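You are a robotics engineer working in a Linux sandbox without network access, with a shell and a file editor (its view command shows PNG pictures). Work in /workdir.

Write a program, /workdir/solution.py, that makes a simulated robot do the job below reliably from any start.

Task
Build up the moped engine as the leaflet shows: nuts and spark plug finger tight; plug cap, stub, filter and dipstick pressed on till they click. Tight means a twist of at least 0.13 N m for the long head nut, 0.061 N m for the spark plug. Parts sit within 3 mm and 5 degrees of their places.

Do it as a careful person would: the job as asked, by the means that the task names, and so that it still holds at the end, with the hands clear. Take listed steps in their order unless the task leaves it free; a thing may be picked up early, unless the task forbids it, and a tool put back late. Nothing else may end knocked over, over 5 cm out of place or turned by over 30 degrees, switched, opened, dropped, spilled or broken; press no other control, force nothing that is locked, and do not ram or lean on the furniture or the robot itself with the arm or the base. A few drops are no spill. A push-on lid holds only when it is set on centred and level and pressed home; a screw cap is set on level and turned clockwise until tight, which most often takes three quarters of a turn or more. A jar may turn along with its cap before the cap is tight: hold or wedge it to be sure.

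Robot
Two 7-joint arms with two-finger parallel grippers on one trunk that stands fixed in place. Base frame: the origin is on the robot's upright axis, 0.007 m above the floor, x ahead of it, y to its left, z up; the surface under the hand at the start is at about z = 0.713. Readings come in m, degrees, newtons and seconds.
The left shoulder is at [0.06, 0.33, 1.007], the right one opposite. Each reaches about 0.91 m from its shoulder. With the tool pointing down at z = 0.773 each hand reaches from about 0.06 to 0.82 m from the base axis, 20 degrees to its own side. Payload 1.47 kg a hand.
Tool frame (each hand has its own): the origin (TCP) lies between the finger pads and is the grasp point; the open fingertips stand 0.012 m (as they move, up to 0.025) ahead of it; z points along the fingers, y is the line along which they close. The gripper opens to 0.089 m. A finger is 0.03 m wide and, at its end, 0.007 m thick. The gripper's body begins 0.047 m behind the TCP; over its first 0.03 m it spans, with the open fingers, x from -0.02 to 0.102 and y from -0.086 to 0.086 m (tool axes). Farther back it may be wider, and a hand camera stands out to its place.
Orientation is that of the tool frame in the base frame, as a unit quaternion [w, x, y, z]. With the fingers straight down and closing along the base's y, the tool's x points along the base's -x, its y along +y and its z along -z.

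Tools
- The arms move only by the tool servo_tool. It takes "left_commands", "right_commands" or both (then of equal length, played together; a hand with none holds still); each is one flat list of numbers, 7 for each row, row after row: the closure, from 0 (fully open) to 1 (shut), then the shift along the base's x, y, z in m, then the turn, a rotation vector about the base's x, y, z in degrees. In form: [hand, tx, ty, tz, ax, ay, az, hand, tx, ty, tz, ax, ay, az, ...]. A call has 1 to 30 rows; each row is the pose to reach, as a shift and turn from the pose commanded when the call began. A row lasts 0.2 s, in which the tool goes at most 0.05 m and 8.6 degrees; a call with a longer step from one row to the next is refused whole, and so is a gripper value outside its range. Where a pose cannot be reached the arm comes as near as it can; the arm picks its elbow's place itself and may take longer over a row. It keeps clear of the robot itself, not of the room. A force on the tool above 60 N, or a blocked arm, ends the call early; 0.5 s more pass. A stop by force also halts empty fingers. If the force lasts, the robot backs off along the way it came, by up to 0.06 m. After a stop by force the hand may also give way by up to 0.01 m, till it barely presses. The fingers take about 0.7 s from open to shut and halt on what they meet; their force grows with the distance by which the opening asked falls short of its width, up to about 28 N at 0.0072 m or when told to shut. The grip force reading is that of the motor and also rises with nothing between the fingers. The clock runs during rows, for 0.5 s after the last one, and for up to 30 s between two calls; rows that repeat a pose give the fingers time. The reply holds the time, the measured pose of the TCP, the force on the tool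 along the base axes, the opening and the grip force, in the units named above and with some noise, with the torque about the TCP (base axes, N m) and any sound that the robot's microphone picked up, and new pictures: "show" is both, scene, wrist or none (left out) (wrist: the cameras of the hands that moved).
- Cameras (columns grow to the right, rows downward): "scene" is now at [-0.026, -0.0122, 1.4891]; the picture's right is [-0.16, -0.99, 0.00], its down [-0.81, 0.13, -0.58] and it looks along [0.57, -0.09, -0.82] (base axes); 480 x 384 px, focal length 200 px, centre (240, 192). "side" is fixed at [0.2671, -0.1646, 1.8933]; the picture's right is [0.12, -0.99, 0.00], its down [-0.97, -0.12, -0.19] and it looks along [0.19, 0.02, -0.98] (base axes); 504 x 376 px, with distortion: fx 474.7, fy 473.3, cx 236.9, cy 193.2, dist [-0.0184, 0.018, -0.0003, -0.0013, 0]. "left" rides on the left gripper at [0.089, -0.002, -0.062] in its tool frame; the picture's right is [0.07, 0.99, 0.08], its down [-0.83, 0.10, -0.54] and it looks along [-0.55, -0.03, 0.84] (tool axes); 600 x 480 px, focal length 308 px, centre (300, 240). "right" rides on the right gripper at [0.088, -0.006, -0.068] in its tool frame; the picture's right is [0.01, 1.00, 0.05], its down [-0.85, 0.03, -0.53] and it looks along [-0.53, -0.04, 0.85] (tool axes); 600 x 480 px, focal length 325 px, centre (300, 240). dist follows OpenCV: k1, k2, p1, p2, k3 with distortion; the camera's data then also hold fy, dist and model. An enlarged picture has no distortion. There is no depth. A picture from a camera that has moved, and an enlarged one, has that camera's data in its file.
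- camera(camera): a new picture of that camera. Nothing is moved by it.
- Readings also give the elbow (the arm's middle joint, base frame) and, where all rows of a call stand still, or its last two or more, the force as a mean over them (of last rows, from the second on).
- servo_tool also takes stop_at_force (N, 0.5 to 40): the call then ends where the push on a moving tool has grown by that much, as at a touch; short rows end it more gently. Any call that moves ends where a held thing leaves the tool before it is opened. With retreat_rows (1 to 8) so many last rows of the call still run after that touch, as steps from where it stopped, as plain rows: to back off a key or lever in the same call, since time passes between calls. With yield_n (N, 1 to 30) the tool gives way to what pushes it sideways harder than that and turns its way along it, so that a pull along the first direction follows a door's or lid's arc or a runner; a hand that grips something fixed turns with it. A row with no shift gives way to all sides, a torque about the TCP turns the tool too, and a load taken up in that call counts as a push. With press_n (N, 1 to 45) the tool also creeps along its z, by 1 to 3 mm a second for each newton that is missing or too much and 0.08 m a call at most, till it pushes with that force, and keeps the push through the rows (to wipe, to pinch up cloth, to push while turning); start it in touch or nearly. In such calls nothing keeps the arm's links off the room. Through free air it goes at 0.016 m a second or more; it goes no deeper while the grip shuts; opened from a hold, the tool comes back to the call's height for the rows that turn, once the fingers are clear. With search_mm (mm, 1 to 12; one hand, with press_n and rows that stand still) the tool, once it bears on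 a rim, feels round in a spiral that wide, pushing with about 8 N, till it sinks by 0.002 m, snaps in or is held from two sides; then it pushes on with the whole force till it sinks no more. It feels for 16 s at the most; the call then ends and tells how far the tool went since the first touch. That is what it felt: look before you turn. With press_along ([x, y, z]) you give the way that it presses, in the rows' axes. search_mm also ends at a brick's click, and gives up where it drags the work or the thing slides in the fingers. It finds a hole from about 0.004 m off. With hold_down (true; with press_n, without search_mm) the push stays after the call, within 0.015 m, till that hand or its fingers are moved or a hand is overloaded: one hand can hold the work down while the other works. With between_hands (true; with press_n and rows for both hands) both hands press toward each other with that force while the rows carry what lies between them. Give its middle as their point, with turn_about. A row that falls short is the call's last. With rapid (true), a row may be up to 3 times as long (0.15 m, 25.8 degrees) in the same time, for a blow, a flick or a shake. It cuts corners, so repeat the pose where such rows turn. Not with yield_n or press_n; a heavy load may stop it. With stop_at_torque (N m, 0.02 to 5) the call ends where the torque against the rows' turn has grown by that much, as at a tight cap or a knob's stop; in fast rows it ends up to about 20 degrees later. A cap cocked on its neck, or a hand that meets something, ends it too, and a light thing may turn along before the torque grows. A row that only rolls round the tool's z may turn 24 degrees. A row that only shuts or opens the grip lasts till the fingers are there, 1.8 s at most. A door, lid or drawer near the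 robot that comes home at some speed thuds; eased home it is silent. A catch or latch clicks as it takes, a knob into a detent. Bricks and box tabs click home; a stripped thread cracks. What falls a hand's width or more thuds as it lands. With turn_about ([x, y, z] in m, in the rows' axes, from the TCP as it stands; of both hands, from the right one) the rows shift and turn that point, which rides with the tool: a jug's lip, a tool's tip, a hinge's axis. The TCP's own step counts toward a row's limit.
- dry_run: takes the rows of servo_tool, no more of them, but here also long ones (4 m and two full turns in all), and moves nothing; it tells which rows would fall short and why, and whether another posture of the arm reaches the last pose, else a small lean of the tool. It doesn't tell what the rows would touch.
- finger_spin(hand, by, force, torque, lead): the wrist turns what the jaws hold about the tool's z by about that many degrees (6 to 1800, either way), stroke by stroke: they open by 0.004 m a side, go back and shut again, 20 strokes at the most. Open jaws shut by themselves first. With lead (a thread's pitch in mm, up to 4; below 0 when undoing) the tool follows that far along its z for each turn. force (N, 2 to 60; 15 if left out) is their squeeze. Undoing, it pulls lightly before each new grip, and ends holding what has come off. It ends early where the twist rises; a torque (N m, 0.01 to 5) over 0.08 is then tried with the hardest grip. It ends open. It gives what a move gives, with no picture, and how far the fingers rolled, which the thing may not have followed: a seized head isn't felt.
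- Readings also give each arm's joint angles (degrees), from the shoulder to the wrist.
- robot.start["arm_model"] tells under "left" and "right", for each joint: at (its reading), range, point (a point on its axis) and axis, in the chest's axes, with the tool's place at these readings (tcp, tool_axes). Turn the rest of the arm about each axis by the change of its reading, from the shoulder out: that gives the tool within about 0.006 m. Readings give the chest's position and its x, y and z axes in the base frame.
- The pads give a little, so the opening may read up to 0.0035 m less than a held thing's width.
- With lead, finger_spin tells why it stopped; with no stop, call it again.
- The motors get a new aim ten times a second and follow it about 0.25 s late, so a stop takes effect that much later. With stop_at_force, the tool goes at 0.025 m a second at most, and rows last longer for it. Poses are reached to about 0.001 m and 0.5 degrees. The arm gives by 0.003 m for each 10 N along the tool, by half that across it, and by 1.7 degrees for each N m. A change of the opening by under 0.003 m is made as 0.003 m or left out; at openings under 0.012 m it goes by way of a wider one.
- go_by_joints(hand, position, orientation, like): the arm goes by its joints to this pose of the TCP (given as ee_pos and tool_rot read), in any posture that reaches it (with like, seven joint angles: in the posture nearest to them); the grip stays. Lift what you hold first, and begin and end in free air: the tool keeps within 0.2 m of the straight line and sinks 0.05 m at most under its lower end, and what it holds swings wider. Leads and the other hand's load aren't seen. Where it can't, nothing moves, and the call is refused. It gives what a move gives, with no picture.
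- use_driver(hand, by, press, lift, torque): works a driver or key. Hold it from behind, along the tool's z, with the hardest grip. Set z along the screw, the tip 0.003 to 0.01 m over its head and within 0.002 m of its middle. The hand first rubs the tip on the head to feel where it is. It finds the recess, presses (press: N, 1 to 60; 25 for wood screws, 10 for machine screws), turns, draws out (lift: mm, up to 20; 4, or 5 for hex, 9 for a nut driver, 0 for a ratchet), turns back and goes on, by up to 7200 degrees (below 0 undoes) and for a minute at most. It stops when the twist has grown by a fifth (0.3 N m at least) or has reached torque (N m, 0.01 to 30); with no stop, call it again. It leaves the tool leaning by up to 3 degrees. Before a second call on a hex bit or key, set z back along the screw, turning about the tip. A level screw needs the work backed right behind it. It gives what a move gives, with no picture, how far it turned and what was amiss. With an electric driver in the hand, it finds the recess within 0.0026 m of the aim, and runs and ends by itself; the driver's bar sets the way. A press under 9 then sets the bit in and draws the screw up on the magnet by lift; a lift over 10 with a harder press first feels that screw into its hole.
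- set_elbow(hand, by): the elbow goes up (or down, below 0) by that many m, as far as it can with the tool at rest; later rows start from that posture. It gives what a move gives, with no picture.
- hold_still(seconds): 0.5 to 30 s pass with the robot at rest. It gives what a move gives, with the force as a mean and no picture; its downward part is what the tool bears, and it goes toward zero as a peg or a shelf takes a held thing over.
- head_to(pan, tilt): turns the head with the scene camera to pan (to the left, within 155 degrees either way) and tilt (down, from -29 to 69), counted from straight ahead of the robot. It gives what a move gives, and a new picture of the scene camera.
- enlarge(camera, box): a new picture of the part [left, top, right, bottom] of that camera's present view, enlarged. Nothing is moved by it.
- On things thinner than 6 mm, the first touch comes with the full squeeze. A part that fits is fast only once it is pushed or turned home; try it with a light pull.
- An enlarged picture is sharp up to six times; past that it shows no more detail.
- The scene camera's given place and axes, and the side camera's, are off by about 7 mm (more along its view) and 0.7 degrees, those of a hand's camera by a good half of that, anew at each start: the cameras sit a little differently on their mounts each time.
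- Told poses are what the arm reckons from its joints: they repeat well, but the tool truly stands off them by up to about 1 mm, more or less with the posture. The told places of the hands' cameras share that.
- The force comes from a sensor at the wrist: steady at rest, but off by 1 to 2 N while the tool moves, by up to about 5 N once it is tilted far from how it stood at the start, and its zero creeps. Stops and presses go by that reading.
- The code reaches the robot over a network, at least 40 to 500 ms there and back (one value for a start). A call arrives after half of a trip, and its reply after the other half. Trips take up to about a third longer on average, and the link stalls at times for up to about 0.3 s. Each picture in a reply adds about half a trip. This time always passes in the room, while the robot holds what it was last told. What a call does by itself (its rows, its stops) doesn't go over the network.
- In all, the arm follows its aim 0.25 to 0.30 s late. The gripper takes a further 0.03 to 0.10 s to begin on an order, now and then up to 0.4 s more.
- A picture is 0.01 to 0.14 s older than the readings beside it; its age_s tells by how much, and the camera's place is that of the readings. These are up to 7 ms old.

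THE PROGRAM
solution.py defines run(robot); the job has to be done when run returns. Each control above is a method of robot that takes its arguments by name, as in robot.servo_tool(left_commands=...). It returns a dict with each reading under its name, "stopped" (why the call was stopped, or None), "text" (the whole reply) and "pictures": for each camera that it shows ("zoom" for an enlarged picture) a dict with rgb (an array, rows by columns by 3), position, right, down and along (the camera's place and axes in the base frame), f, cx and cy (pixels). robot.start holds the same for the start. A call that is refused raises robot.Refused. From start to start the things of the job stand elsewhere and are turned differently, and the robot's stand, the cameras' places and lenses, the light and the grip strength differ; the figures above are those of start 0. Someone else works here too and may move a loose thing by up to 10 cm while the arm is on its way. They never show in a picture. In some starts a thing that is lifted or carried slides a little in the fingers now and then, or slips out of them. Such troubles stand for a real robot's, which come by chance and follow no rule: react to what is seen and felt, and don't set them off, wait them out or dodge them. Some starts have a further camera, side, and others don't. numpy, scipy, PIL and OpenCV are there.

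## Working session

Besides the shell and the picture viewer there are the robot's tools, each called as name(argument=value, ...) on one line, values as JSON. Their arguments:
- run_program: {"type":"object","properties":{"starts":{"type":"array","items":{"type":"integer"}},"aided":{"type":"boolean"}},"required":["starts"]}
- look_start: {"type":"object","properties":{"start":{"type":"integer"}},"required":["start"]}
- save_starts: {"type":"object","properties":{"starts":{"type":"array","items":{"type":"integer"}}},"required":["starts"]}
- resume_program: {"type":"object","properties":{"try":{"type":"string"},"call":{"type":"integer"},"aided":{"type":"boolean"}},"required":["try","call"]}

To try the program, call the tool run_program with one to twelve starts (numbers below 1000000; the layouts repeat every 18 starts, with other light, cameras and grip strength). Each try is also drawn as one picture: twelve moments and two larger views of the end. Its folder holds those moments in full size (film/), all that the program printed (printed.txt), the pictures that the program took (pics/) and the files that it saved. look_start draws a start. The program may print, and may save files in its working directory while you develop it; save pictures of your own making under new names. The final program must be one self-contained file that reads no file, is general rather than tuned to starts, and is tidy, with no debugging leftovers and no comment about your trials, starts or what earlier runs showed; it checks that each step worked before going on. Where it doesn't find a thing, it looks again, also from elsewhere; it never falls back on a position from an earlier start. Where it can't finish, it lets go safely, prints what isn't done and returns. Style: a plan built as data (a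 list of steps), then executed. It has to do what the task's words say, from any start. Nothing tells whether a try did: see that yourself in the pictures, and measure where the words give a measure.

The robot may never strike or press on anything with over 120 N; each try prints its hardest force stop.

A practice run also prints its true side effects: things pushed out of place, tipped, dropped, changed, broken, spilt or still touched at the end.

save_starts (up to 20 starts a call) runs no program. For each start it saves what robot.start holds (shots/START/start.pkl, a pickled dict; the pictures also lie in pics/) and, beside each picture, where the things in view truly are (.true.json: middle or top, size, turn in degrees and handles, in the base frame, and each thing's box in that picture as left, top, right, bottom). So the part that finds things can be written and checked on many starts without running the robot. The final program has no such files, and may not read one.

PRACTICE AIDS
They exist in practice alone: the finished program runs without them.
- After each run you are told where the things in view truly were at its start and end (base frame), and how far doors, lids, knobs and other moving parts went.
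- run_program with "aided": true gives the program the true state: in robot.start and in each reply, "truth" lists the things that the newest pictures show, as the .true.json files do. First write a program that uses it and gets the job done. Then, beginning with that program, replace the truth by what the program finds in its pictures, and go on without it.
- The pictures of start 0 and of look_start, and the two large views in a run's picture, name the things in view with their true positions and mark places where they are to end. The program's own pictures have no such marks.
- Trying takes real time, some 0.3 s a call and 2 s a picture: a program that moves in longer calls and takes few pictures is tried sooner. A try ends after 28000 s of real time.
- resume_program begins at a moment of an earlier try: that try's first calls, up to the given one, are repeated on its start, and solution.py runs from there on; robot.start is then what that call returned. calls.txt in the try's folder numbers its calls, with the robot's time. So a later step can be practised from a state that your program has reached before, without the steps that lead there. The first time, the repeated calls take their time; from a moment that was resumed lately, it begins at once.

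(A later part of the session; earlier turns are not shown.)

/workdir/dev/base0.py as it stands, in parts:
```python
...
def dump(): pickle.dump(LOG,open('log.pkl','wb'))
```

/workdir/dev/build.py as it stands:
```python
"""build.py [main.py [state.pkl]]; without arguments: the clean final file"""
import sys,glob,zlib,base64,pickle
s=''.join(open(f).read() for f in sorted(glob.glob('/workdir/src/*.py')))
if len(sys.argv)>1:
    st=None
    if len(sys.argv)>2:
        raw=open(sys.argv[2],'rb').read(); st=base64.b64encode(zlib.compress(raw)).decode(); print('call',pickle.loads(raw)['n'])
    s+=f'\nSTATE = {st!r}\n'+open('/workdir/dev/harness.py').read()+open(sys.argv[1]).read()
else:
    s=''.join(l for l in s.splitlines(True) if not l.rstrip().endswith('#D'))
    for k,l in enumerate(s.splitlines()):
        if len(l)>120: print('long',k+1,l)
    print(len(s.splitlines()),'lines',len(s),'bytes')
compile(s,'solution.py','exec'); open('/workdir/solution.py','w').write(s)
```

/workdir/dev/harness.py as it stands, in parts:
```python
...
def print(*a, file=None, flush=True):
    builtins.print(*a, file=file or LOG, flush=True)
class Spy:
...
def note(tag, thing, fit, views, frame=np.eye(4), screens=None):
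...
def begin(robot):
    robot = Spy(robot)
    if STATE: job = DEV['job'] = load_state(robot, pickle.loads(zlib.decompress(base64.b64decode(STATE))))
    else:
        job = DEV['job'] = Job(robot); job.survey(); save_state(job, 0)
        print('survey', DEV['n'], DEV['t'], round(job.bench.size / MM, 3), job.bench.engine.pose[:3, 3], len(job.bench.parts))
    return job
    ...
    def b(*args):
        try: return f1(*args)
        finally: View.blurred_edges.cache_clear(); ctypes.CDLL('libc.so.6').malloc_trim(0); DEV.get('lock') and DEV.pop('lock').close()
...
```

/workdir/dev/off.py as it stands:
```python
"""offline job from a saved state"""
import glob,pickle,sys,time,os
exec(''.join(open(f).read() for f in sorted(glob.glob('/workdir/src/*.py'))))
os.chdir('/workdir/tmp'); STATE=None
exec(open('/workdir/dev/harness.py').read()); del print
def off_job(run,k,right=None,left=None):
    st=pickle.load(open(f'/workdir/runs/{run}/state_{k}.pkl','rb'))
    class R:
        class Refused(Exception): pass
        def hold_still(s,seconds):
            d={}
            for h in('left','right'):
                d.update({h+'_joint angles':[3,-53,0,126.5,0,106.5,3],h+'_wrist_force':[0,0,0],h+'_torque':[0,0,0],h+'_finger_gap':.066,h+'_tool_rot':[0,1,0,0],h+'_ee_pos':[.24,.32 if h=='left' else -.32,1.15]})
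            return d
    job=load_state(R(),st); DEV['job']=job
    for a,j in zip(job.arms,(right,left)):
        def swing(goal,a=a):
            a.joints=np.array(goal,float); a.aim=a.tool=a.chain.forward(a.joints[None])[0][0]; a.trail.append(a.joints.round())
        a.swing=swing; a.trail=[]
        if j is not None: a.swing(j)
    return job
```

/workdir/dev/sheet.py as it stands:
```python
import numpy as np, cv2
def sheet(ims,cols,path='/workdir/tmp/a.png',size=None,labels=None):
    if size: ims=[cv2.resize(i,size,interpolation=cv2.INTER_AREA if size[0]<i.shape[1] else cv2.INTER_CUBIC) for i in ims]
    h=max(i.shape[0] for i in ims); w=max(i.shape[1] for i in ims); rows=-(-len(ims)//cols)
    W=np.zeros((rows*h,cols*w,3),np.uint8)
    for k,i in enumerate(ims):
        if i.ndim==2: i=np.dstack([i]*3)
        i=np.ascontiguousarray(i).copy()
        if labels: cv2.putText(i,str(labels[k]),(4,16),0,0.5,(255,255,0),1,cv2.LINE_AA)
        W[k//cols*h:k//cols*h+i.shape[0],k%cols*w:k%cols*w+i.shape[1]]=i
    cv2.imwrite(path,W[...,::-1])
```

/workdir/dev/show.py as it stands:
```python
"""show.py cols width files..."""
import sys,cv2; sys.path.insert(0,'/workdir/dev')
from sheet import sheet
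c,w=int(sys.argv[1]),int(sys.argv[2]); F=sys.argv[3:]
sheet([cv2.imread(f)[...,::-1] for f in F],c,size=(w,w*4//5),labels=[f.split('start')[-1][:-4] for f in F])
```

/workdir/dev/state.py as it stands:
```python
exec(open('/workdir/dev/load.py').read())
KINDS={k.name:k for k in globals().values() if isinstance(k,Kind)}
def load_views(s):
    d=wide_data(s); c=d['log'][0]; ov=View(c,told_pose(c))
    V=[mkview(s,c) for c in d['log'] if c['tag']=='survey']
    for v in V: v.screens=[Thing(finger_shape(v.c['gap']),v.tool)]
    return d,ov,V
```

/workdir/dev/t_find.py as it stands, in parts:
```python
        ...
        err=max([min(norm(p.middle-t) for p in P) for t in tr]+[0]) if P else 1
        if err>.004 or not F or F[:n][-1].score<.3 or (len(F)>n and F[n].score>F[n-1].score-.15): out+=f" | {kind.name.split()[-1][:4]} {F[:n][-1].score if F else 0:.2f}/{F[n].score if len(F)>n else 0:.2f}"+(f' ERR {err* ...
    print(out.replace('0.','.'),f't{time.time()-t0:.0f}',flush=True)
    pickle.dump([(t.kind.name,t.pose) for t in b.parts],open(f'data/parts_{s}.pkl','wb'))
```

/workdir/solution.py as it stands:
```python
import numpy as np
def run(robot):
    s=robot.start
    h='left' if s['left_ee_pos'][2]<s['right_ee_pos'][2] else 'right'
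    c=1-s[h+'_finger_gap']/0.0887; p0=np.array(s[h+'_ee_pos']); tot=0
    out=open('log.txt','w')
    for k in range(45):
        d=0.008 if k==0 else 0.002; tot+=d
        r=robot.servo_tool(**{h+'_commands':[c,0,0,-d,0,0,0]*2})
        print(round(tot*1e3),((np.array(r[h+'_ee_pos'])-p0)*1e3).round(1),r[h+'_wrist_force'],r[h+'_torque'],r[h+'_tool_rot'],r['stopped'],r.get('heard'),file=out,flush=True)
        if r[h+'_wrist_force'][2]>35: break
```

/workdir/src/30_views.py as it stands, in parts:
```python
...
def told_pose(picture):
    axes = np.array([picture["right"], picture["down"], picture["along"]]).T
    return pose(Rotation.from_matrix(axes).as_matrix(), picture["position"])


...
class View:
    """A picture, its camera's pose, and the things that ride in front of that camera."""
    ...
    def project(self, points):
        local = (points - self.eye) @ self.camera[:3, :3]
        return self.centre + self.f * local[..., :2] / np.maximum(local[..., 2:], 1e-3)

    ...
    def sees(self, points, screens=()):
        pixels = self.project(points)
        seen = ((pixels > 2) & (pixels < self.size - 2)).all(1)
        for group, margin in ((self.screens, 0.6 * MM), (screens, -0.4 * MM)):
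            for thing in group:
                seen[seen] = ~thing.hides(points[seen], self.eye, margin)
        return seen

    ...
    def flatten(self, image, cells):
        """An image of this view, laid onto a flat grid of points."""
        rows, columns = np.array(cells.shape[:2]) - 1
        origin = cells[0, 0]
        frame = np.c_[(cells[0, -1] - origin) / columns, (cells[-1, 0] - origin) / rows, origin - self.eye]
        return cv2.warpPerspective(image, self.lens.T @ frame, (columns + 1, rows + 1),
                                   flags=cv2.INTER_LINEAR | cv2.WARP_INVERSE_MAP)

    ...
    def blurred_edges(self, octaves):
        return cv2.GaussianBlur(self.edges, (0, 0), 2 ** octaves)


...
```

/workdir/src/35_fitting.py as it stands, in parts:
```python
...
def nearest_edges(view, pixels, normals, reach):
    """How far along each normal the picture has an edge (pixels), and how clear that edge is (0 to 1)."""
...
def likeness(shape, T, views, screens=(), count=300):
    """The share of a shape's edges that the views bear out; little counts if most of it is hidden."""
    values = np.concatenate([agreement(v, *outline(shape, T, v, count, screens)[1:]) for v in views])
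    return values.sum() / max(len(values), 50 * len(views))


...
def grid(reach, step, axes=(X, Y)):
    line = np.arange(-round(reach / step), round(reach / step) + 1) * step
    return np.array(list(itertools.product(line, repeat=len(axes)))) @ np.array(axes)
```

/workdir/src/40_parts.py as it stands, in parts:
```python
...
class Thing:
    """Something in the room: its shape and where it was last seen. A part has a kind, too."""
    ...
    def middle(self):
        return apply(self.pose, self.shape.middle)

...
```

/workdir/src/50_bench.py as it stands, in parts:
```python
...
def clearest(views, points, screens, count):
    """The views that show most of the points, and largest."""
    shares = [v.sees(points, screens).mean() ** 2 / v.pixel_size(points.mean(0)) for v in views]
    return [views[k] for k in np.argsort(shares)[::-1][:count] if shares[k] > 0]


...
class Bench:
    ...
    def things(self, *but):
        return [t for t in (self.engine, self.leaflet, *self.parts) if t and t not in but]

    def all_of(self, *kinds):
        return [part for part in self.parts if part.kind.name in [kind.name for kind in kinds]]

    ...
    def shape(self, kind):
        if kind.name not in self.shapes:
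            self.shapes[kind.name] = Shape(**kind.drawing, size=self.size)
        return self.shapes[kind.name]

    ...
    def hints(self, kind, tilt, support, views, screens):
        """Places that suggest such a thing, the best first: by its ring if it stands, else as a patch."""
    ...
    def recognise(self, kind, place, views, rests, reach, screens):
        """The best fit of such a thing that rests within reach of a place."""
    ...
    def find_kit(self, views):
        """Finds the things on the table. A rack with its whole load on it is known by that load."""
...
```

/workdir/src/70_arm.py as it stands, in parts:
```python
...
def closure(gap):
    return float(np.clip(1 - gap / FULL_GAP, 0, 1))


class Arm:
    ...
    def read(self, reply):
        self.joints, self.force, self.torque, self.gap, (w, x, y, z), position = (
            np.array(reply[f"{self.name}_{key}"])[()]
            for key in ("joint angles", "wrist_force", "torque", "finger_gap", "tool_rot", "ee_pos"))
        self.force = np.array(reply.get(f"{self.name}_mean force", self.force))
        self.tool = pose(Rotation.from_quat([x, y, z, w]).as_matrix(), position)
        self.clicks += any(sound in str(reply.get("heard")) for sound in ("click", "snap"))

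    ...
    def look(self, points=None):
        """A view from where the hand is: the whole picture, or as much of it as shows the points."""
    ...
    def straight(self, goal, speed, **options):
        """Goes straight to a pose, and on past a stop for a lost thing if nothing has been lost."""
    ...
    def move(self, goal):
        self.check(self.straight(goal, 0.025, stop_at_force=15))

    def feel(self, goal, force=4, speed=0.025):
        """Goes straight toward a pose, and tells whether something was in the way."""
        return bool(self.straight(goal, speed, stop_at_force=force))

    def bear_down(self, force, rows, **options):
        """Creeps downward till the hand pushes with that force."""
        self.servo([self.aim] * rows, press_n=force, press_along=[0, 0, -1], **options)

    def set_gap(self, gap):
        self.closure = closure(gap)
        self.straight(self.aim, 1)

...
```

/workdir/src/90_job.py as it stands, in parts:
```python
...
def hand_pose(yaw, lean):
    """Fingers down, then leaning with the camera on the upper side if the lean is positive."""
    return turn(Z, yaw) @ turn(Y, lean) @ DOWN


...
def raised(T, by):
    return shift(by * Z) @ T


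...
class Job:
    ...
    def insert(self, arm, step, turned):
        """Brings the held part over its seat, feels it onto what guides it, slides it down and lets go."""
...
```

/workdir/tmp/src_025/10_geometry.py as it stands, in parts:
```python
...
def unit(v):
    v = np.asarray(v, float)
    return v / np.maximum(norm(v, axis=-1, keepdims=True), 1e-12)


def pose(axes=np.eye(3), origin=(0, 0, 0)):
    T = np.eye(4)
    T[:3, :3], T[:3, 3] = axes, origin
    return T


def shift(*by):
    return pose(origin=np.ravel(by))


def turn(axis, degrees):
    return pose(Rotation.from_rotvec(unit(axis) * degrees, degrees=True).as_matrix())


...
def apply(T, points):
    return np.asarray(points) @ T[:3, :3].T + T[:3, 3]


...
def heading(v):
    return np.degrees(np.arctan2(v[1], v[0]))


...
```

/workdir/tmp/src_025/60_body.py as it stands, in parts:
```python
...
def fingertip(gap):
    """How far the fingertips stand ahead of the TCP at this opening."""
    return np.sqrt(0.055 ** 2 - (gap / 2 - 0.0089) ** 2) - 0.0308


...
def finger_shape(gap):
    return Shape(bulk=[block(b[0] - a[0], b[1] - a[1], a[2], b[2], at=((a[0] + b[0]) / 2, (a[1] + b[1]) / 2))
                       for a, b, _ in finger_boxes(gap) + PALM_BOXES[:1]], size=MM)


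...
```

View /workdir/tmp/a.png

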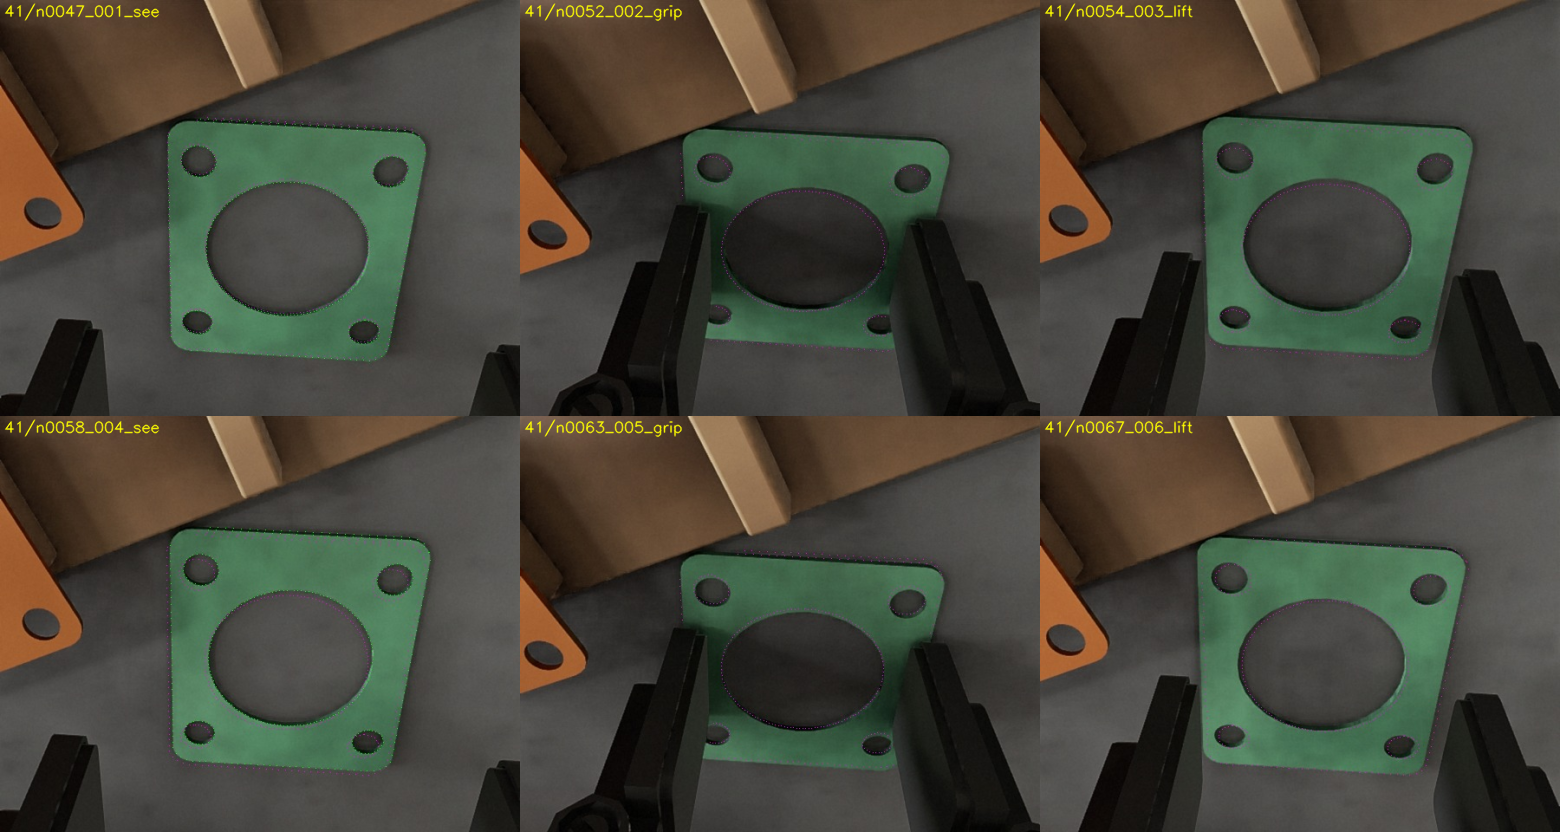

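```bash
cd /workdir && grep -n -B1 "260.9" runs/028*/calls.txt; cat > dev/m_x.py <<'EOF'
def run(robot):
    job = begin(robot); b = job.bench; arm = job.arms[1]; arm.closure = closure(arm.gap); T0 = arm.tool; g0 = arm.gap
    part = b.all_of(BASE_GASKET)[0]; part.pose = shift(0.396, 0.375, b.height) @ turn(Z, heading(T0[:, 0]))
    def rep(tag): print(tag, ((arm.tool - T0)[:3, 3] / MM).round(1), arm.force, round(arm.gap / b.size, 1))
    def see():
        arm.move(raised(T0, .04)); v = [arm.look(part.middle + grid(.05, .05))]
        fit = b.recognise(part.kind, part.middle, v, [(0, 0)], 12 * MM, []); return fit
    for mode, g in (('out', 57.7), ('out', 57), ('out', 56), ('out', 54.5), ('in', 14), ('in', 18)):
        arm.move(raised(arm.tool, .01)); arm.set_gap(g0); fit = see(); part.pose = fit.pose
        yaw = min((heading(fit.pose[:, 0]) + k for k in (0, 180)), key=lambda y: norm(hand_pose(y, 0)[:3, :3] - T0[:3, :3]))
        start = 62 * b.size if mode == 'out' else 0; arm.set_gap(start)
        T = shift(*fit.pose[:2, 3], b.height + fingertip(start)) @ hand_pose(yaw, 0)
        arm.move(raised(T, .005)); arm.feel(raised(T, -.01), 3, .008); rep('touch')
        arm.bear_down(4, 5); arm.closure = closure(g * b.size); arm.bear_down(4, 8)
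        rep(f'{mode} {g}')
        arm.straight(raised(T, .015), .02); rep('lifted'); note('lift', part, None, [arm.look(part.middle + grid(.05, .05))])
        arm.feel(raised(T, -.01), 3, .008); arm.set_gap(start)
EOF
python dev/build.py dev/m_x.py runs/027_start41/state_0.pkl
```

```text
127-127 259.7 s servo_tool
128:128 260.9 s hold_still
call 44
```

resume_program(try="027_start41", call=127)

```text
start 41: the program ran to its end; ended at 377 s after 79 calls; force stops 0; side effects: the hand isn't clear of eng base gasket; picture: runs/031_start41/film.png
truly, at the start (base frame, m): base gasket middle [0.325, 0.4, 0.734], turned -88.0 degrees; finned cylinder barrel middle [0.525, 0.297, 0.749], turned 117.0 degrees; copper head gasket middle [0.353, 0.303, 0.734], turned -76.0 degrees; cylinder head middle [0.55, 0.458, 0.733], turned -18.0 degrees; thick washer middle [0.381, -0.114, 0.734], turned 120.0 degrees; thick washer middle [0.379, -0.157, 0.734], turned -90.0 degrees; thick washer middle [0.378, -0.201, 0.734], turned -82.0 degrees; thick washer middle [0.377, -0.244, 0.734], turned 70.0 degrees; long head nut middle [0.329, 0.162, 0.724], turned -172.0 degrees; long head nut middle [0.318, -0.007, 0.724], turned -134.0 degrees; long head nut middle [0.43, -0.276, 0.724], turned 137.0 degrees; long head nut middle [0.313, -0.203, 0.724], turned 50.0 degrees; spark plug middle [0.365, 0.063, 0.725], turned -144.0 degrees; spark plug cap middle [0.464, -0.314, 0.727], turned -8.0 degrees; intake stub middle [0.559, -0.33, 0.731], turned -89.0 degrees; air filter middle [0.6, 0.04, 0.739], turned 58.0 degrees
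truly, at the end (base frame, m): base gasket middle [0.41, 0.376, 0.718], turned -11.0 degrees; finned cylinder barrel middle [0.525, 0.297, 0.749], turned 117.0 degrees; copper head gasket middle [0.305, 0.307, 0.726], turned -131.0 degrees; cylinder head middle [0.55, 0.458, 0.733], turned -18.0 degrees; thick washer middle [0.381, -0.114, 0.734], turned 120.0 degrees; thick washer middle [0.379, -0.157, 0.734], turned -90.0 degrees; thick washer middle [0.378, -0.201, 0.734], turned -82.0 degrees; thick washer middle [0.377, -0.244, 0.734], turned 70.0 degrees; long head nut middle [0.329, 0.162, 0.724], turned -172.0 degrees; long head nut middle [0.318, -0.007, 0.724], turned -134.0 degrees; long head nut middle [0.43, -0.276, 0.724], turned 137.0 degrees; long head nut middle [0.313, -0.203, 0.724], turned 50.0 degrees; spark plug middle [0.365, 0.063, 0.725], turned -144.0 degrees; spark plug cap middle [0.464, -0.314, 0.727], turned -8.0 degrees; intake stub middle [0.559, -0.33, 0.731], turned -89.0 degrees; air filter middle [0.6, 0.04, 0.739], turned 58.0 degrees
```

```bash
cd /workdir && cat runs/031*/log.txt | grep -v ": F$"; python dev/show.py 3 420 $(ls runs/031*/*.jpg | head -6)
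```

```text
touch [-0.5  0.3 -3.4] [0.  0.2 0.1] 62.3
out 57.7 [ 0.7  0.  -2. ] [-0.28  0.18  4.31] 58.0
lifted [ 0.  -0.1  9.7] [-0.1  0.2 -0.3] 57.5
touch [-0.5 -2.6 -3.1] [-0.2  0.2 -0.3] 61.7
out 57 [ 0.5 -2.2 -1.9] [-0.06  0.2   4.23] 58.3
lifted [-0.1 -2.5  9.1] [-0.1  0.2 -0.3] 58.0
touch [11.4  1.2 -3.2] [-0.1  0.5 -0.1] 62.6
out 56 [12.5  1.3 -1.2] [-0.56  0.29  4.7 ] 55.5
lifted [11.3  0.9  8.4] [ 0.   0.4 -0.2] 55.1
touch [12.7  1.  -3.4] [-0.1  0.   0. ] 62.6
out 54.5 [14.   1.2 -0.6] [ 0.05 -0.08  4.7 ] 53.8
lifted [10.7  1.7  7.8] [0.  0.3 0. ] 53.5
touch [12.5  0.6 -0.3] [0.2 0.1 0.6] 0.0
in 14 [13.3  0.9  1.6] [-0.32  0.24  4.67] 13.1
lifted [10.3  1.3 11.5] [ 0.2 -0.1  0. ] 13.4
touch [13.2  1.1 -0.3] [0.4 0.3 0.1] 0.0
in 18 [13.8  0.8  1.9] [-0.02  0.12  4.73] 17.7
lifted [12.   0.6 11.6] [ 0.   0.3 -0.2] 17.7
```

View /workdir/tmp/a.png

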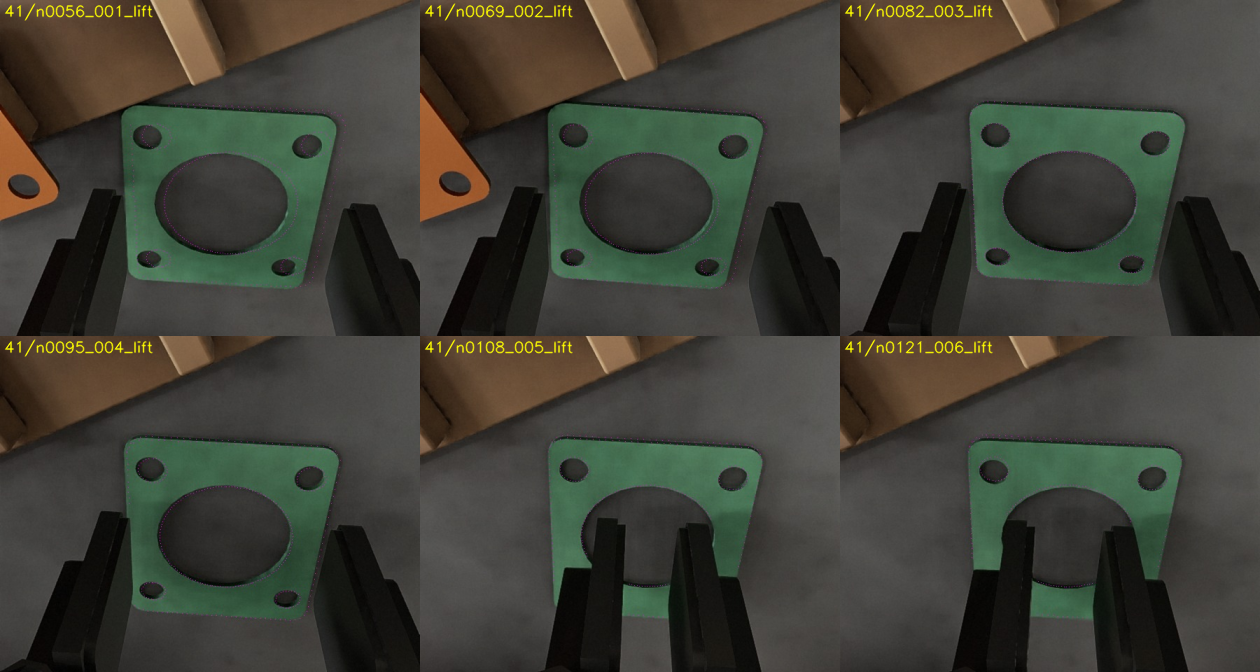

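```bash
cd /workdir && cp -r src tmp/src_029 && cat > dev/sv.py <<'EOF'
"""survey views and bench of a run"""
exec(open('/workdir/dev/off.py').read())
import json
KINDS={k.name:k for k in globals().values() if isinstance(k,Kind)}
TRUE={'base gasket':'base gasket','cylinder barrel':'finned cylinder barrel','copper head gasket':'copper head gasket','cylinder head':'cylinder head','washer':'thick washer','head nut':'long head nut','spark plug':'spark plug','plug cap':'spark plug cap','intake stub':'intake stub','air filter':'air filter','dipstick':'oil dipstick','drilled block':'drilled wooden block','wooden cube':'dipstick block','peg board':'washer peg board','gasket rest':'gasket rest'}
def pic(f):
    d=json.load(open(f)); d['rgb']=cv2.imread(f[:-5]+'.png')[...,::-1].copy(); return d
def run_views(run,job,files):
    V=[]
    for f in files:
        a=job.arms['left' in os.path.basename(f)]; p=pic(f)
        V.append(View(p,told_pose(p)@a.fix,[Thing(finger_shape(FULL_GAP),told_pose(p)@inv(a.mount))]))
    return V
def survey_of(run):
    job=off_job(run,0); F=sorted(glob.glob(f'/workdir/runs/{run}/pics/*.json'),key=lambda f:int(os.path.basename(f).split('_')[0]))
    F=F[:min(k for k,f in enumerate(F) if 'zoom' in f)]
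    return job,run_views(run,job,[f for f in F if ('left' in f or 'right' in f) and '/000_' not in f])
def truth_of(run):
    s=int(run.split('start')[1])%18+18
    return pickle.load(open('/workdir/data/truths.pkl','rb'))[s]
RUNS=[r.split('/')[-2] for r in sorted(glob.glob('/workdir/runs/0*/state_0.pkl')) if r.split('/')[-2]>'025']
EOF
python - <<'EOF'
import pickle
T={s:pickle.load(open(f'/workdir/data/wide_{s}.pkl','rb'))['truth'] for s in range(18,36)}
pickle.dump(T,open('/workdir/data/truths.pkl','wb')); print([len(t) for t in T.values()])
for n in ('washer peg board','gasket rest','drilled wooden block','dipstick block','oil dipstick'):
    print(n,[(s,t['size'],t.get('tilt')) for s in T for t in T[s] if t['name']==n][:18:3], [s for s in T for t in T[s] if t['name']==n and t.get('tilt')])
EOF
cat > dev/t_kit.py <<'EOF'
exec(open('/workdir/dev/sv.py').read())
for run in (RUNS[int(sys.argv[1])::2] if len(sys.argv[1])==1 else sys.argv[1:]):
    job,V=survey_of(run); b=job.bench; b.parts=[]; t0=time.time(); out=run[-2:]; FF={}; f0=b.find
    def find(kind,v,n): FF[kind.name]=f0(kind,v,n); return FF[kind.name]
    b.find=find; b.find_kit(V); truth=truth_of(run)
    for kind,n in KIT:
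        F=FF.get(kind.name,[Fit(0,1,1)]); P=b.all_of(kind); tr=[t['centre'] for t in truth if t['name']==TRUE[kind.name]]
        err=max([min(norm((p.middle-t)[:2]) for p in P) for t in tr]+[0]) if P else 1
        if err>.007 or not F or F[:n][-1].score<.3: out+=f" | {kind.name.split()[-1][:4]} {F[:n][-1].score if F else 0:.2f}/{F[n].score if len(F)>n else 0:.2f}"+(f' ERR {err*1000:.0f}' if err>.007 else '')
    print(out.replace('0.','.'),'w',[round(f.score*100) for f in FF['washer'][:6]],f't{time.time()-t0:.0f}',flush=True); View.blurred_edges.cache_clear()
EOF
cat > dev/two.sh <<'EOF'
#!/bin/bash
cd /workdir; (python $1 0 > tmp/o1 2>&1 & python $1 1 > tmp/o2 2>&1; wait; cat tmp/o1 tmp/o2)
EOF
chmod +x dev/two.sh; export OMP_NUM_THREADS=1 OPENBLAS_NUM_THREADS=1; dev/two.sh dev/t_kit.py
```

```text
[16, 16, 19, 16, 16, 21, 16, 17, 16, 16, 16, 22, 16, 16, 19, 19, 16, 22]
washer peg board [(29, [0.172, 0.031, 0.02], 0)] []
gasket rest [(23, [0.183, 0.038, 0.015], 0), (35, [0.201, 0.042, 0.015], 0)] []
drilled wooden block [(23, [0.108, 0.038, 0.016], 0), (35, [0.121, 0.042, 0.018], 0)] []
dipstick block [(20, [0.035, 0.035, 0.036], 90), (35, [0.037, 0.037, 0.038], 0)] [20, 23, 29]
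oil dipstick [(20, [0.021, 0.021, 0.05], 90), (29, [0.02, 0.02, 0.047], 90), (35, [0.022, 0.022, 0.052], 90)] [20, 23, 25, 29, 32, 33, 35]
Still running in the background as job /tmp/bash_jobs.1000/06d0a1096301 (pid 26480).
```

```bash
cd /workdir; cat /tmp/bash_jobs.1000/06d0a1096301/rc 2>/dev/null; ps aux | grep t_kit | head -3; cat tmp/o1 tmp/o2
```

```text
0
agent    26514  0.0  0.0   4320  2672 ?        S    20:42   0:00 grep t_kit
21 w [74, 70, 70, 67, 25, 21] t48
25 w [56, 55, 53, 51, 27, 0] t48
31 w [63, 54, 48, 44, 43, 22] t47
38 w [70, 64, 62, 57, 43, 31] t41
36 w [79, 78, 72, 67, 36, 35] t39
39 | plug .25/.20 ERR 486 | nut .30/.15 ERR 304 w [67, 66, 55, 54, 46, 10] t50
41 w [63, 62, 59, 55, 53, 28] t39
46 w [66, 64, 60, 57, 0, 0] t39
49 w [73, 70, 69, 63, 34, 5] t45
55 | wash .23/.18 ERR 47 | bloc .29/.15 w [64, 63, 36, 23, 18, 17] t55
58 w [78, 73, 72, 68, 49, 24] t43
63 w [80, 80, 75, 68, 1, 0] t42
66 w [54, 54, 54, 52, 47, 3] t50
24 w [71, 67, 66, 64, 0, 0] t46
29 w [76, 74, 72, 64, 37, 32] t44
34 | nut .54/.47 ERR 71 w [65, 61, 61, 57, 54, 33] t46
44 w [72, 70, 65, 60, 55, 27] t42
37 w [56, 56, 53, 52, 48, 24] t49
40 w [69, 66, 62, 61, 59, 26] t44
45 | nut .38/.38 ERR 144 w [74, 73, 72, 62, 0, 0] t49
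48 w [64, 63, 55, 54, 33, 5] t45
54 | wash .34/.32 ERR 49 w [70, 62, 60, 34, 32, 31] t57
57 | plug .24/.18 ERR 1000 w [64, 62, 52, 45, 27, 24] t45
59 w [74, 73, 73, 62, 51, 27] t44
64 w [53, 50, 45, 44, 12, 1] t40
67 w [74, 73, 69, 65, 51, 5] t41
```

```bash
cd /workdir && cat > tmp/q.py <<'EOF'
exec(open('/workdir/dev/sv.py').read()); sys.path.insert(0,'/workdir/dev')
from sheet import sheet
ims=[];lab=[]
for run,kind,at in(('029_start54',WASHER,(.354,-.354)),('029_start54',WASHER,(.362,-.497)),('029_start55',WASHER,(.282,-.348)),('029_start57',PLUG,(.259,-.035)),('027_start39',NUT,None),('025_start34',NUT,None),('027_start45',NUT,None)):
    job,V=survey_of(run); b=job.bench
    if at is None:
        at=max((t['centre'][:2] for t in truth_of(run) if t['name']==TRUE[kind.name]),key=lambda c:min(norm(p.middle[:2]-c) for p in b.all_of(kind)))
    order=[k.name for k,n in KIT]; b.parts=[p for p in b.parts if order.index(p.kind.name)<order.index(kind.name)]
    p=np.r_[at,b.height+(.018 if kind is WASHER else .008)]; S=b.things(); r=b.shape(kind).radius
    near=clearest(V,p+grid(r,r),S,6); fit=b.recognise(kind,p,near,kind.rests[:1],4*MM,S)
    H=b.hints(kind,*kind.rests[0],V,S); d=norm(H[:,:2]-at,axis=1)
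    print(run,kind.name,at,'table',apply(inv(b.table.pose),p).round(3),'views',len(near),'f',V[0].f,V[-1].f,'score',round(fit.score,2),round(likeness(b.shape(kind),fit.pose,near,S),2),'hint rank',d.argmin(),(d.min()/MM).round())
    for k in range(6):
        if k<len(near):
            v=near[k]; u=v.project(p[None])[0]; ims.append(cv2.resize(cv2.getRectSubPix(v.rgb,(80,64),tuple(u-.5)),None,fx=3,fy=3,interpolation=cv2.INTER_CUBIC))
        else: ims.append(np.zeros((192,240,3),'u1'))
        lab.append(run[-2:])
sheet(ims,6,size=(240,192),labels=lab)
EOF
python tmp/q.py
```

```text
029_start54 washer (0.354, -0.354) table [-0.283 -0.255  0.018] views 6 f 321.3 354.1 score 0.7 0.7 hint rank 0 2.0
029_start54 washer (0.362, -0.497) table [-0.269 -0.397  0.018] views 5 f 321.3 354.1 score 0.43 0.43 hint rank 16 3.0
029_start55 washer (0.282, -0.348) table [-0.262 -0.329  0.018] views 5 f 372.5 312.7 score 0.23 0.44 hint rank 6 1.0
029_start57 spark plug (0.259, -0.035) table [-0.328 -0.205  0.008] views 6 f 348.2 326.0 score 0.42 0.42 hint rank 26 100.0
027_start39 head nut [0.744, -0.059] table [ 0.155 -0.245  0.008] views 6 f 352.7 333.6 score 0.0 0.55 hint rank 5 9.0
025_start34 head nut [0.407, -0.163] table [-0.238 -0.113  0.008] views 6 f 309.7 306.0 score 0.48 0.48 hint rank 3 5.0
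027_start45 head nut [0.433, -0.454] table [-0.257 -0.432  0.008] views 6 f 299.1 363.0 score 0.37 0.37 hint rank 9 4.0
```

View /workdir/tmp/a.png

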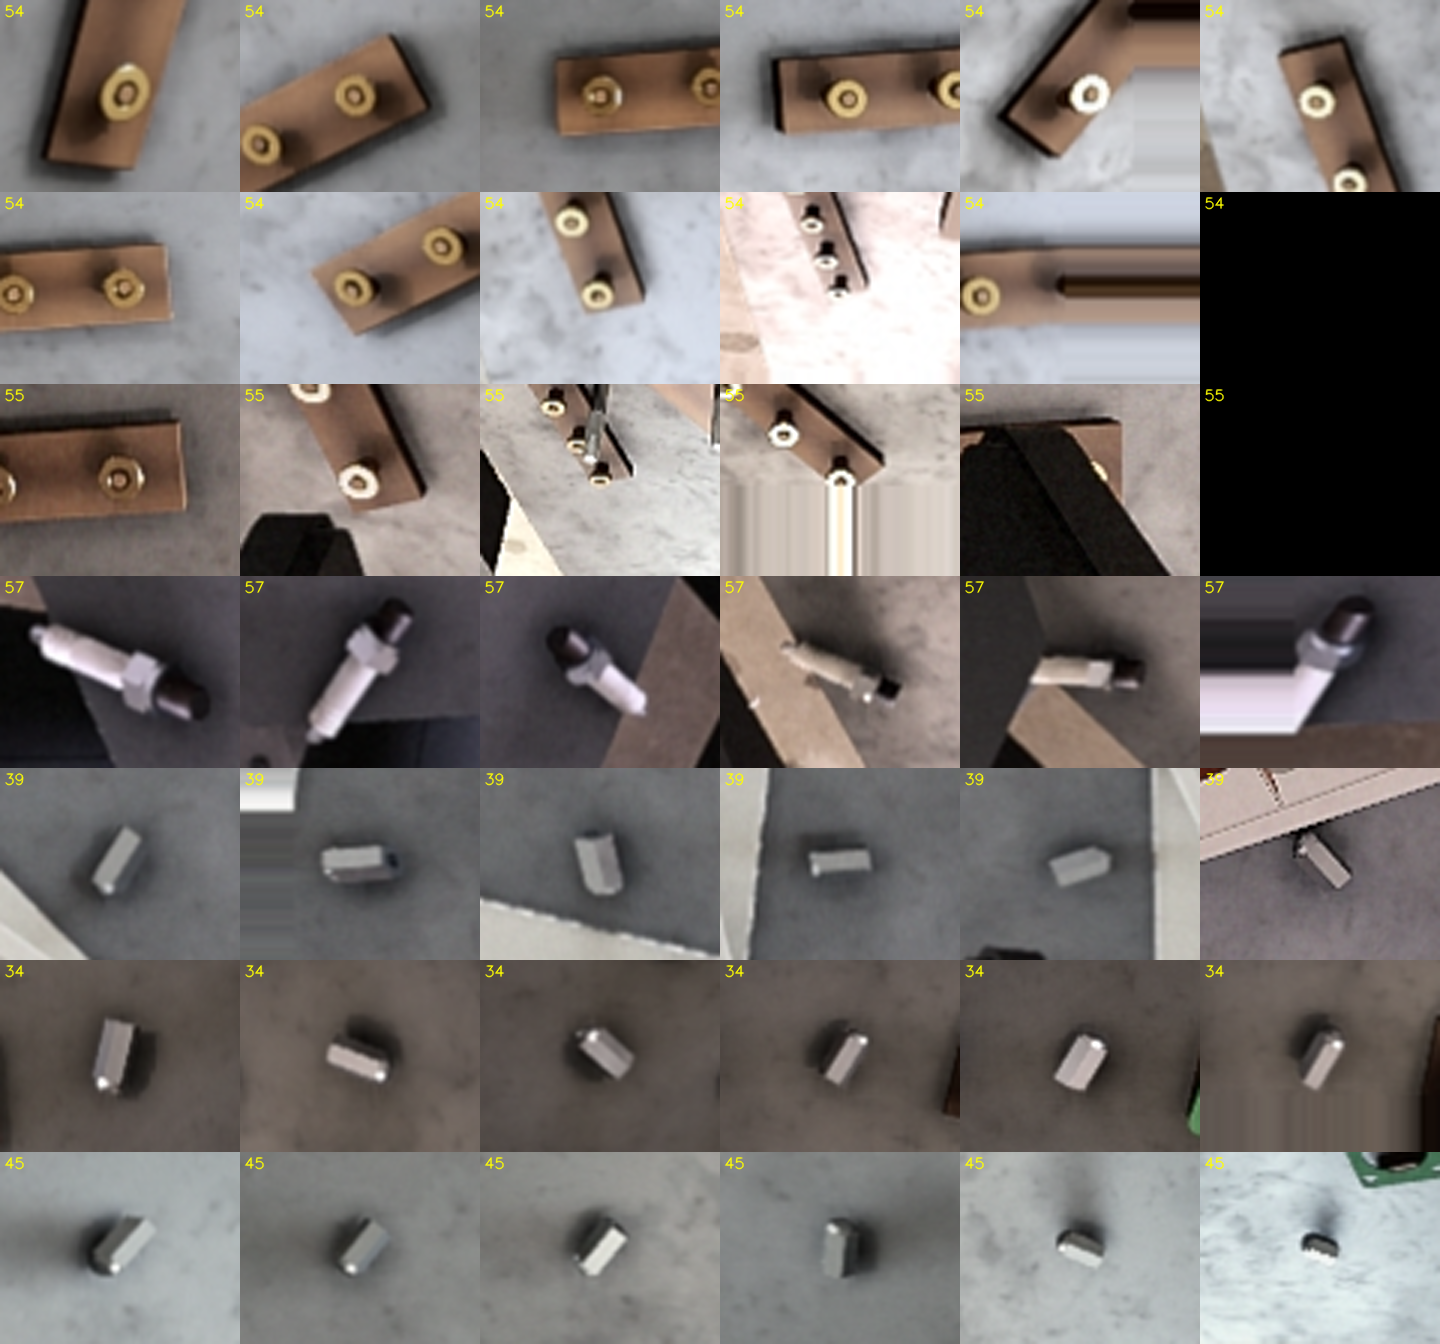

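```bash
cd /workdir && cat dev/load.py | head -30; cat > tmp/q.py <<'EOF'
exec(open('/workdir/dev/sv.py').read()); sys.path.insert(0,'/workdir/dev')
from sheet import sheet
ims=[];lab=[]
run='029_start55'
job,V=survey_of(run); b=job.bench
F=[f for f in sorted(glob.glob(f'/workdir/runs/{run}/pics/*.json'),key=lambda f:int(os.path.basename(f).split('_')[0])) if 'left' in f or 'right' in f][-19:]
V2=run_views(run,job,F)
job2,V3=survey_of('029_start67')
def ortho(b,V,T,z):
    g=np.mgrid[-30:30:.25,-110:110:.25,:1][...,0].transpose(1,2,0)+z*Z
    cells=apply(T,g*b.size); near=clearest(V,cells[::40,::40].reshape(-1,3),[b.engine],4)
    im=np.mean([v.flatten(v.rgb,cells) for v in near],0).clip(0,255).astype('u1').copy()
    im[:6,::40]=255; im[::40,:6]=255; im[:14,440]=255
    return im
for z in(6,15.5):
    ims+=[ortho(b,V2,b.all_of(GASKET_REST)[0].pose,z),ortho(job2.bench,V3,job2.bench.all_of(PEG_BOARD)[0].pose,z)]; lab+=[str(z)]*2
b=job2.bench
for k,z in((DRILLED_BLOCK,17),(CUBE,36)):
    T=b.all_of(k)[0].pose.copy(); T[2,3]=b.height; ims.append(ortho(b,V3,T,z)); lab.append(str(z))
sheet(ims,2,size=(880,240),labels=lab)
EOF
python tmp/q.py
```

```text
import glob,sys,pickle,time,os
os.environ['OPENBLAS_NUM_THREADS']=os.environ['OMP_NUM_THREADS']='1'
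sys.path.insert(0,'/workdir/dev')
from sheet import sheet
for f in sorted(glob.glob('/workdir/src/*.py')): exec(compile(open(f).read(),f,'exec'))
np.set_printoptions(suppress=True,linewidth=170,precision=4)
def survey_data(s): return pickle.load(open(f'/workdir/data/survey_{s}.pkl','rb'))
CAL=pickle.load(open('/workdir/data/cal.pkl','rb')) if os.path.exists('/workdir/data/cal.pkl') else {}
def mkview(s,c):
    v=View(c,told_pose(c)@CAL[s,c['cam']]['fix']); v.tool=told_pose(c)@inv(CAL[s,c['cam']]['mount']); v.c=c; return v
def draw(view,items,n=500,screens=(),up=1,gain=1):
    im=np.clip(view.rgb*float(gain),0,255).astype('u1')
    if up>1: im=cv2.resize(im,None,fx=up,fy=up,interpolation=cv2.INTER_CUBIC)
    for k,(shape,T) in enumerate(items):
        for u,v in outline(shape,T,view,n,screens)[1]*up: im[int(v),int(u)]=[(0,255,0),(255,255,0),(0,255,255),(255,0,255)][k%4]
    return im
def plane_view(view,origin,ax,ay,half,res=0.1,gridmm=5):
    """picture resampled on a plane, mm grid"""
    a=np.arange(-half[0],half[0],res); b=np.arange(half[1],-half[1],-res)
    P=np.asarray(origin)+MM*(a[None,:,None]*ax+b[:,None,None]*ay); im=sample(view.rgb,view.project(P)).copy()
    for t in np.arange(-300,300,gridmm):
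        i=int(round((t+half[0])/res)); j=int(round((half[1]-t)/res)); col=(255,255,0) if t==0 else (0,255,255) if t%(2*gridmm)==0 else (0,160,0)
        if 0<=i<im.shape[1]: im[::5,i]=col
        if 0<=j<im.shape[0]: im[j,::5]=col
    return im
def geo4():
    L=pickle.load(open('/workdir/tmp/geo4.pkl','rb')); fix=calibrate([View(c,told_pose(c)) for c in L[:10]])[0]
    return [View(c,told_pose(c)@fix) for c in L]
def tri(*obs):
    A=0;b=0
```

View /workdir/tmp/a.png

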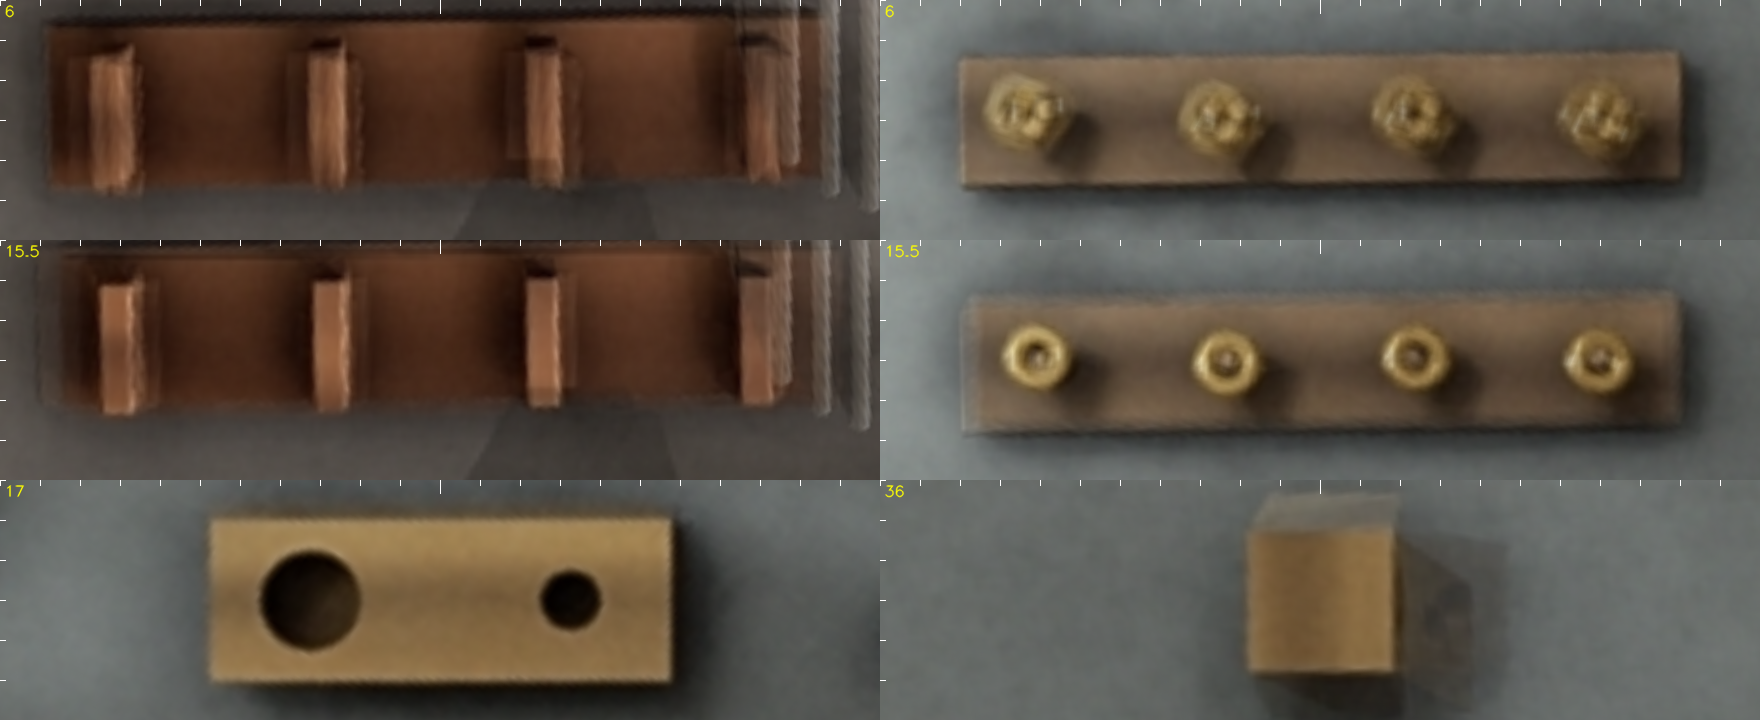

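```bash
cd /workdir && export OMP_NUM_THREADS=1 OPENBLAS_NUM_THREADS=1; cat dev/notes.py; cat > tmp/q2.py <<'EOF'
exec(open('/workdir/dev/sv.py').read())
for run in RUNS[::2]:
    job,V=survey_of(run); b=job.bench; out=run[-2:]
    for name,P,n in (('front',np.c_[np.full(60,-.35),np.linspace(-.55,.55,60),np.zeros(60)],X),('right',np.c_[np.linspace(-.33,.2,30),np.full(30,-.6),np.zeros(30)],Y)):
        P3=apply(b.table.pose,P); n=b.table.pose[:3,:3]@n; E=[]
        for v in V:
            ok=v.sees(P3,b.things()); 
            if ok.sum()<3: continue
            u=v.project(P3[ok]); t=unit(v.project(P3[ok]+MM*np.cross(n,Z))-u); nn=t[:,::-1]*(1,-1); r=np.sum((v.project(P3[ok]+MM*n)-u)*nn,1)
            m,c=nearest_edges(v,u,nn,8); E+=list(zip(np.flatnonzero(ok)[c>.8],(m/r)[c>.8]))
        E=np.array(E).reshape(-1,2); out+=f' {name} '+str([round(float(np.median(E[E[:,0]//(len(P)/3)==k,1])),1) if (E[:,0]//(len(P)/3)==k).any() else None for k in range(3)])
    print(out,apply(b.table.pose,[-.35,0,0]).round(2),round(heading(b.table.pose[:,0])))
EOF
python tmp/q2.py 2>&1 | tail -15; grep -h -A12 "STEP 1 " runs/029*/log.txt runs/025*/log.txt | grep -E "felt|pushed" | tr -s ' \n' ' ' | cut -c1-1200
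```

```text
exec(open('/workdir/dev/state.py').read())
def load_note(f):
    d=pickle.load(open(f,'rb')); d['V']=[View(v,v['camera'],[Thing(finger_shape(round(v['gap'],4)),v['tool'])]) for v in d['views']]; d['name']=f.split('start')[-1][:-4]; return d
def notes(run,pat='*'): return [load_note(f) for f in sorted(glob.glob(f'/workdir/runs/{run}/n*{pat}.pkl'))]
21 front [0.4, 0.7, -0.2] right [-0.0, 0.1, -0.0] [0.23 0.17 0.71] 2
25 front [-0.1, 0.1, 0.1] right [7.2, 7.2, -13.9] [ 0.34 -0.05  0.73] 1
31 front [0.0, 0.2, 0.0] right [-0.2, -0.3, -0.3] [ 0.32 -0.01  0.72] 5
38 front [-0.0, 0.3, 0.0] right [0.2, 2.7, 13.2] [0.24 0.07 0.72] -6
36 front [0.4, 0.4, -0.0] right [0.7, 0.2, -0.2] [ 0.3  -0.1   0.71] -2
39 front [0.6, 0.1, -0.5] right [0.3, 0.4, -0.1] [0.23 0.17 0.71] 2
41 front [2.7, 8.4, 14.1] right [2.1, -0.6, -3.9] [0.25 0.1  0.72] 5
46 front [3.0, 5.3, -3.4] right [1.0, -2.7, -5.0] [ 0.38 -0.04  0.72] 6
49 front [-0.3, -0.0, 0.2] right [1.0, -0.6, 0.3] [ 0.32 -0.01  0.72] 6
55 front [1.1, 0.4, -0.3] right [-0.0, 0.9, 0.6] [ 0.19 -0.02  0.72] 1
58 front [-0.1, -0.2, 0.0] right [-0.2, 0.2, 0.2] [0.36 0.03 0.72] 6
63 front [1.9, 4.4, 0.7] right [-4.8, -1.9, 0.6] [ 0.38 -0.01  0.73] -7
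66 front [0.5, 0.4, 0.0] right [0.2, 0.2, 0.0] [0.25 0.05 0.72] -6
 low -3.5 felt [ 0.3 -0.1 -0.5] low -3.5 felt [-0.8 -0.8 23.8] pushed [-0.1 -1.4 -0.3] low -3.5 felt [ 0. -0. -0.] low -3.5 felt [ 0.6 -0. -0.3] low -3.5 felt [ 0.2 -0.6 -0.6] low -3.5 felt [ 0.1 -0.2 -0.5] low -3.5 felt [0.6 0.2 0.6] low -3.5 felt [ 0.3 0.1 -0.2] low -3.5 felt [-0.1 -0.1 -0.8] low -3.5 felt [ 0.2 -0. 1.3] low -3.5 felt [-0.3 0.6 -0.9] 
```

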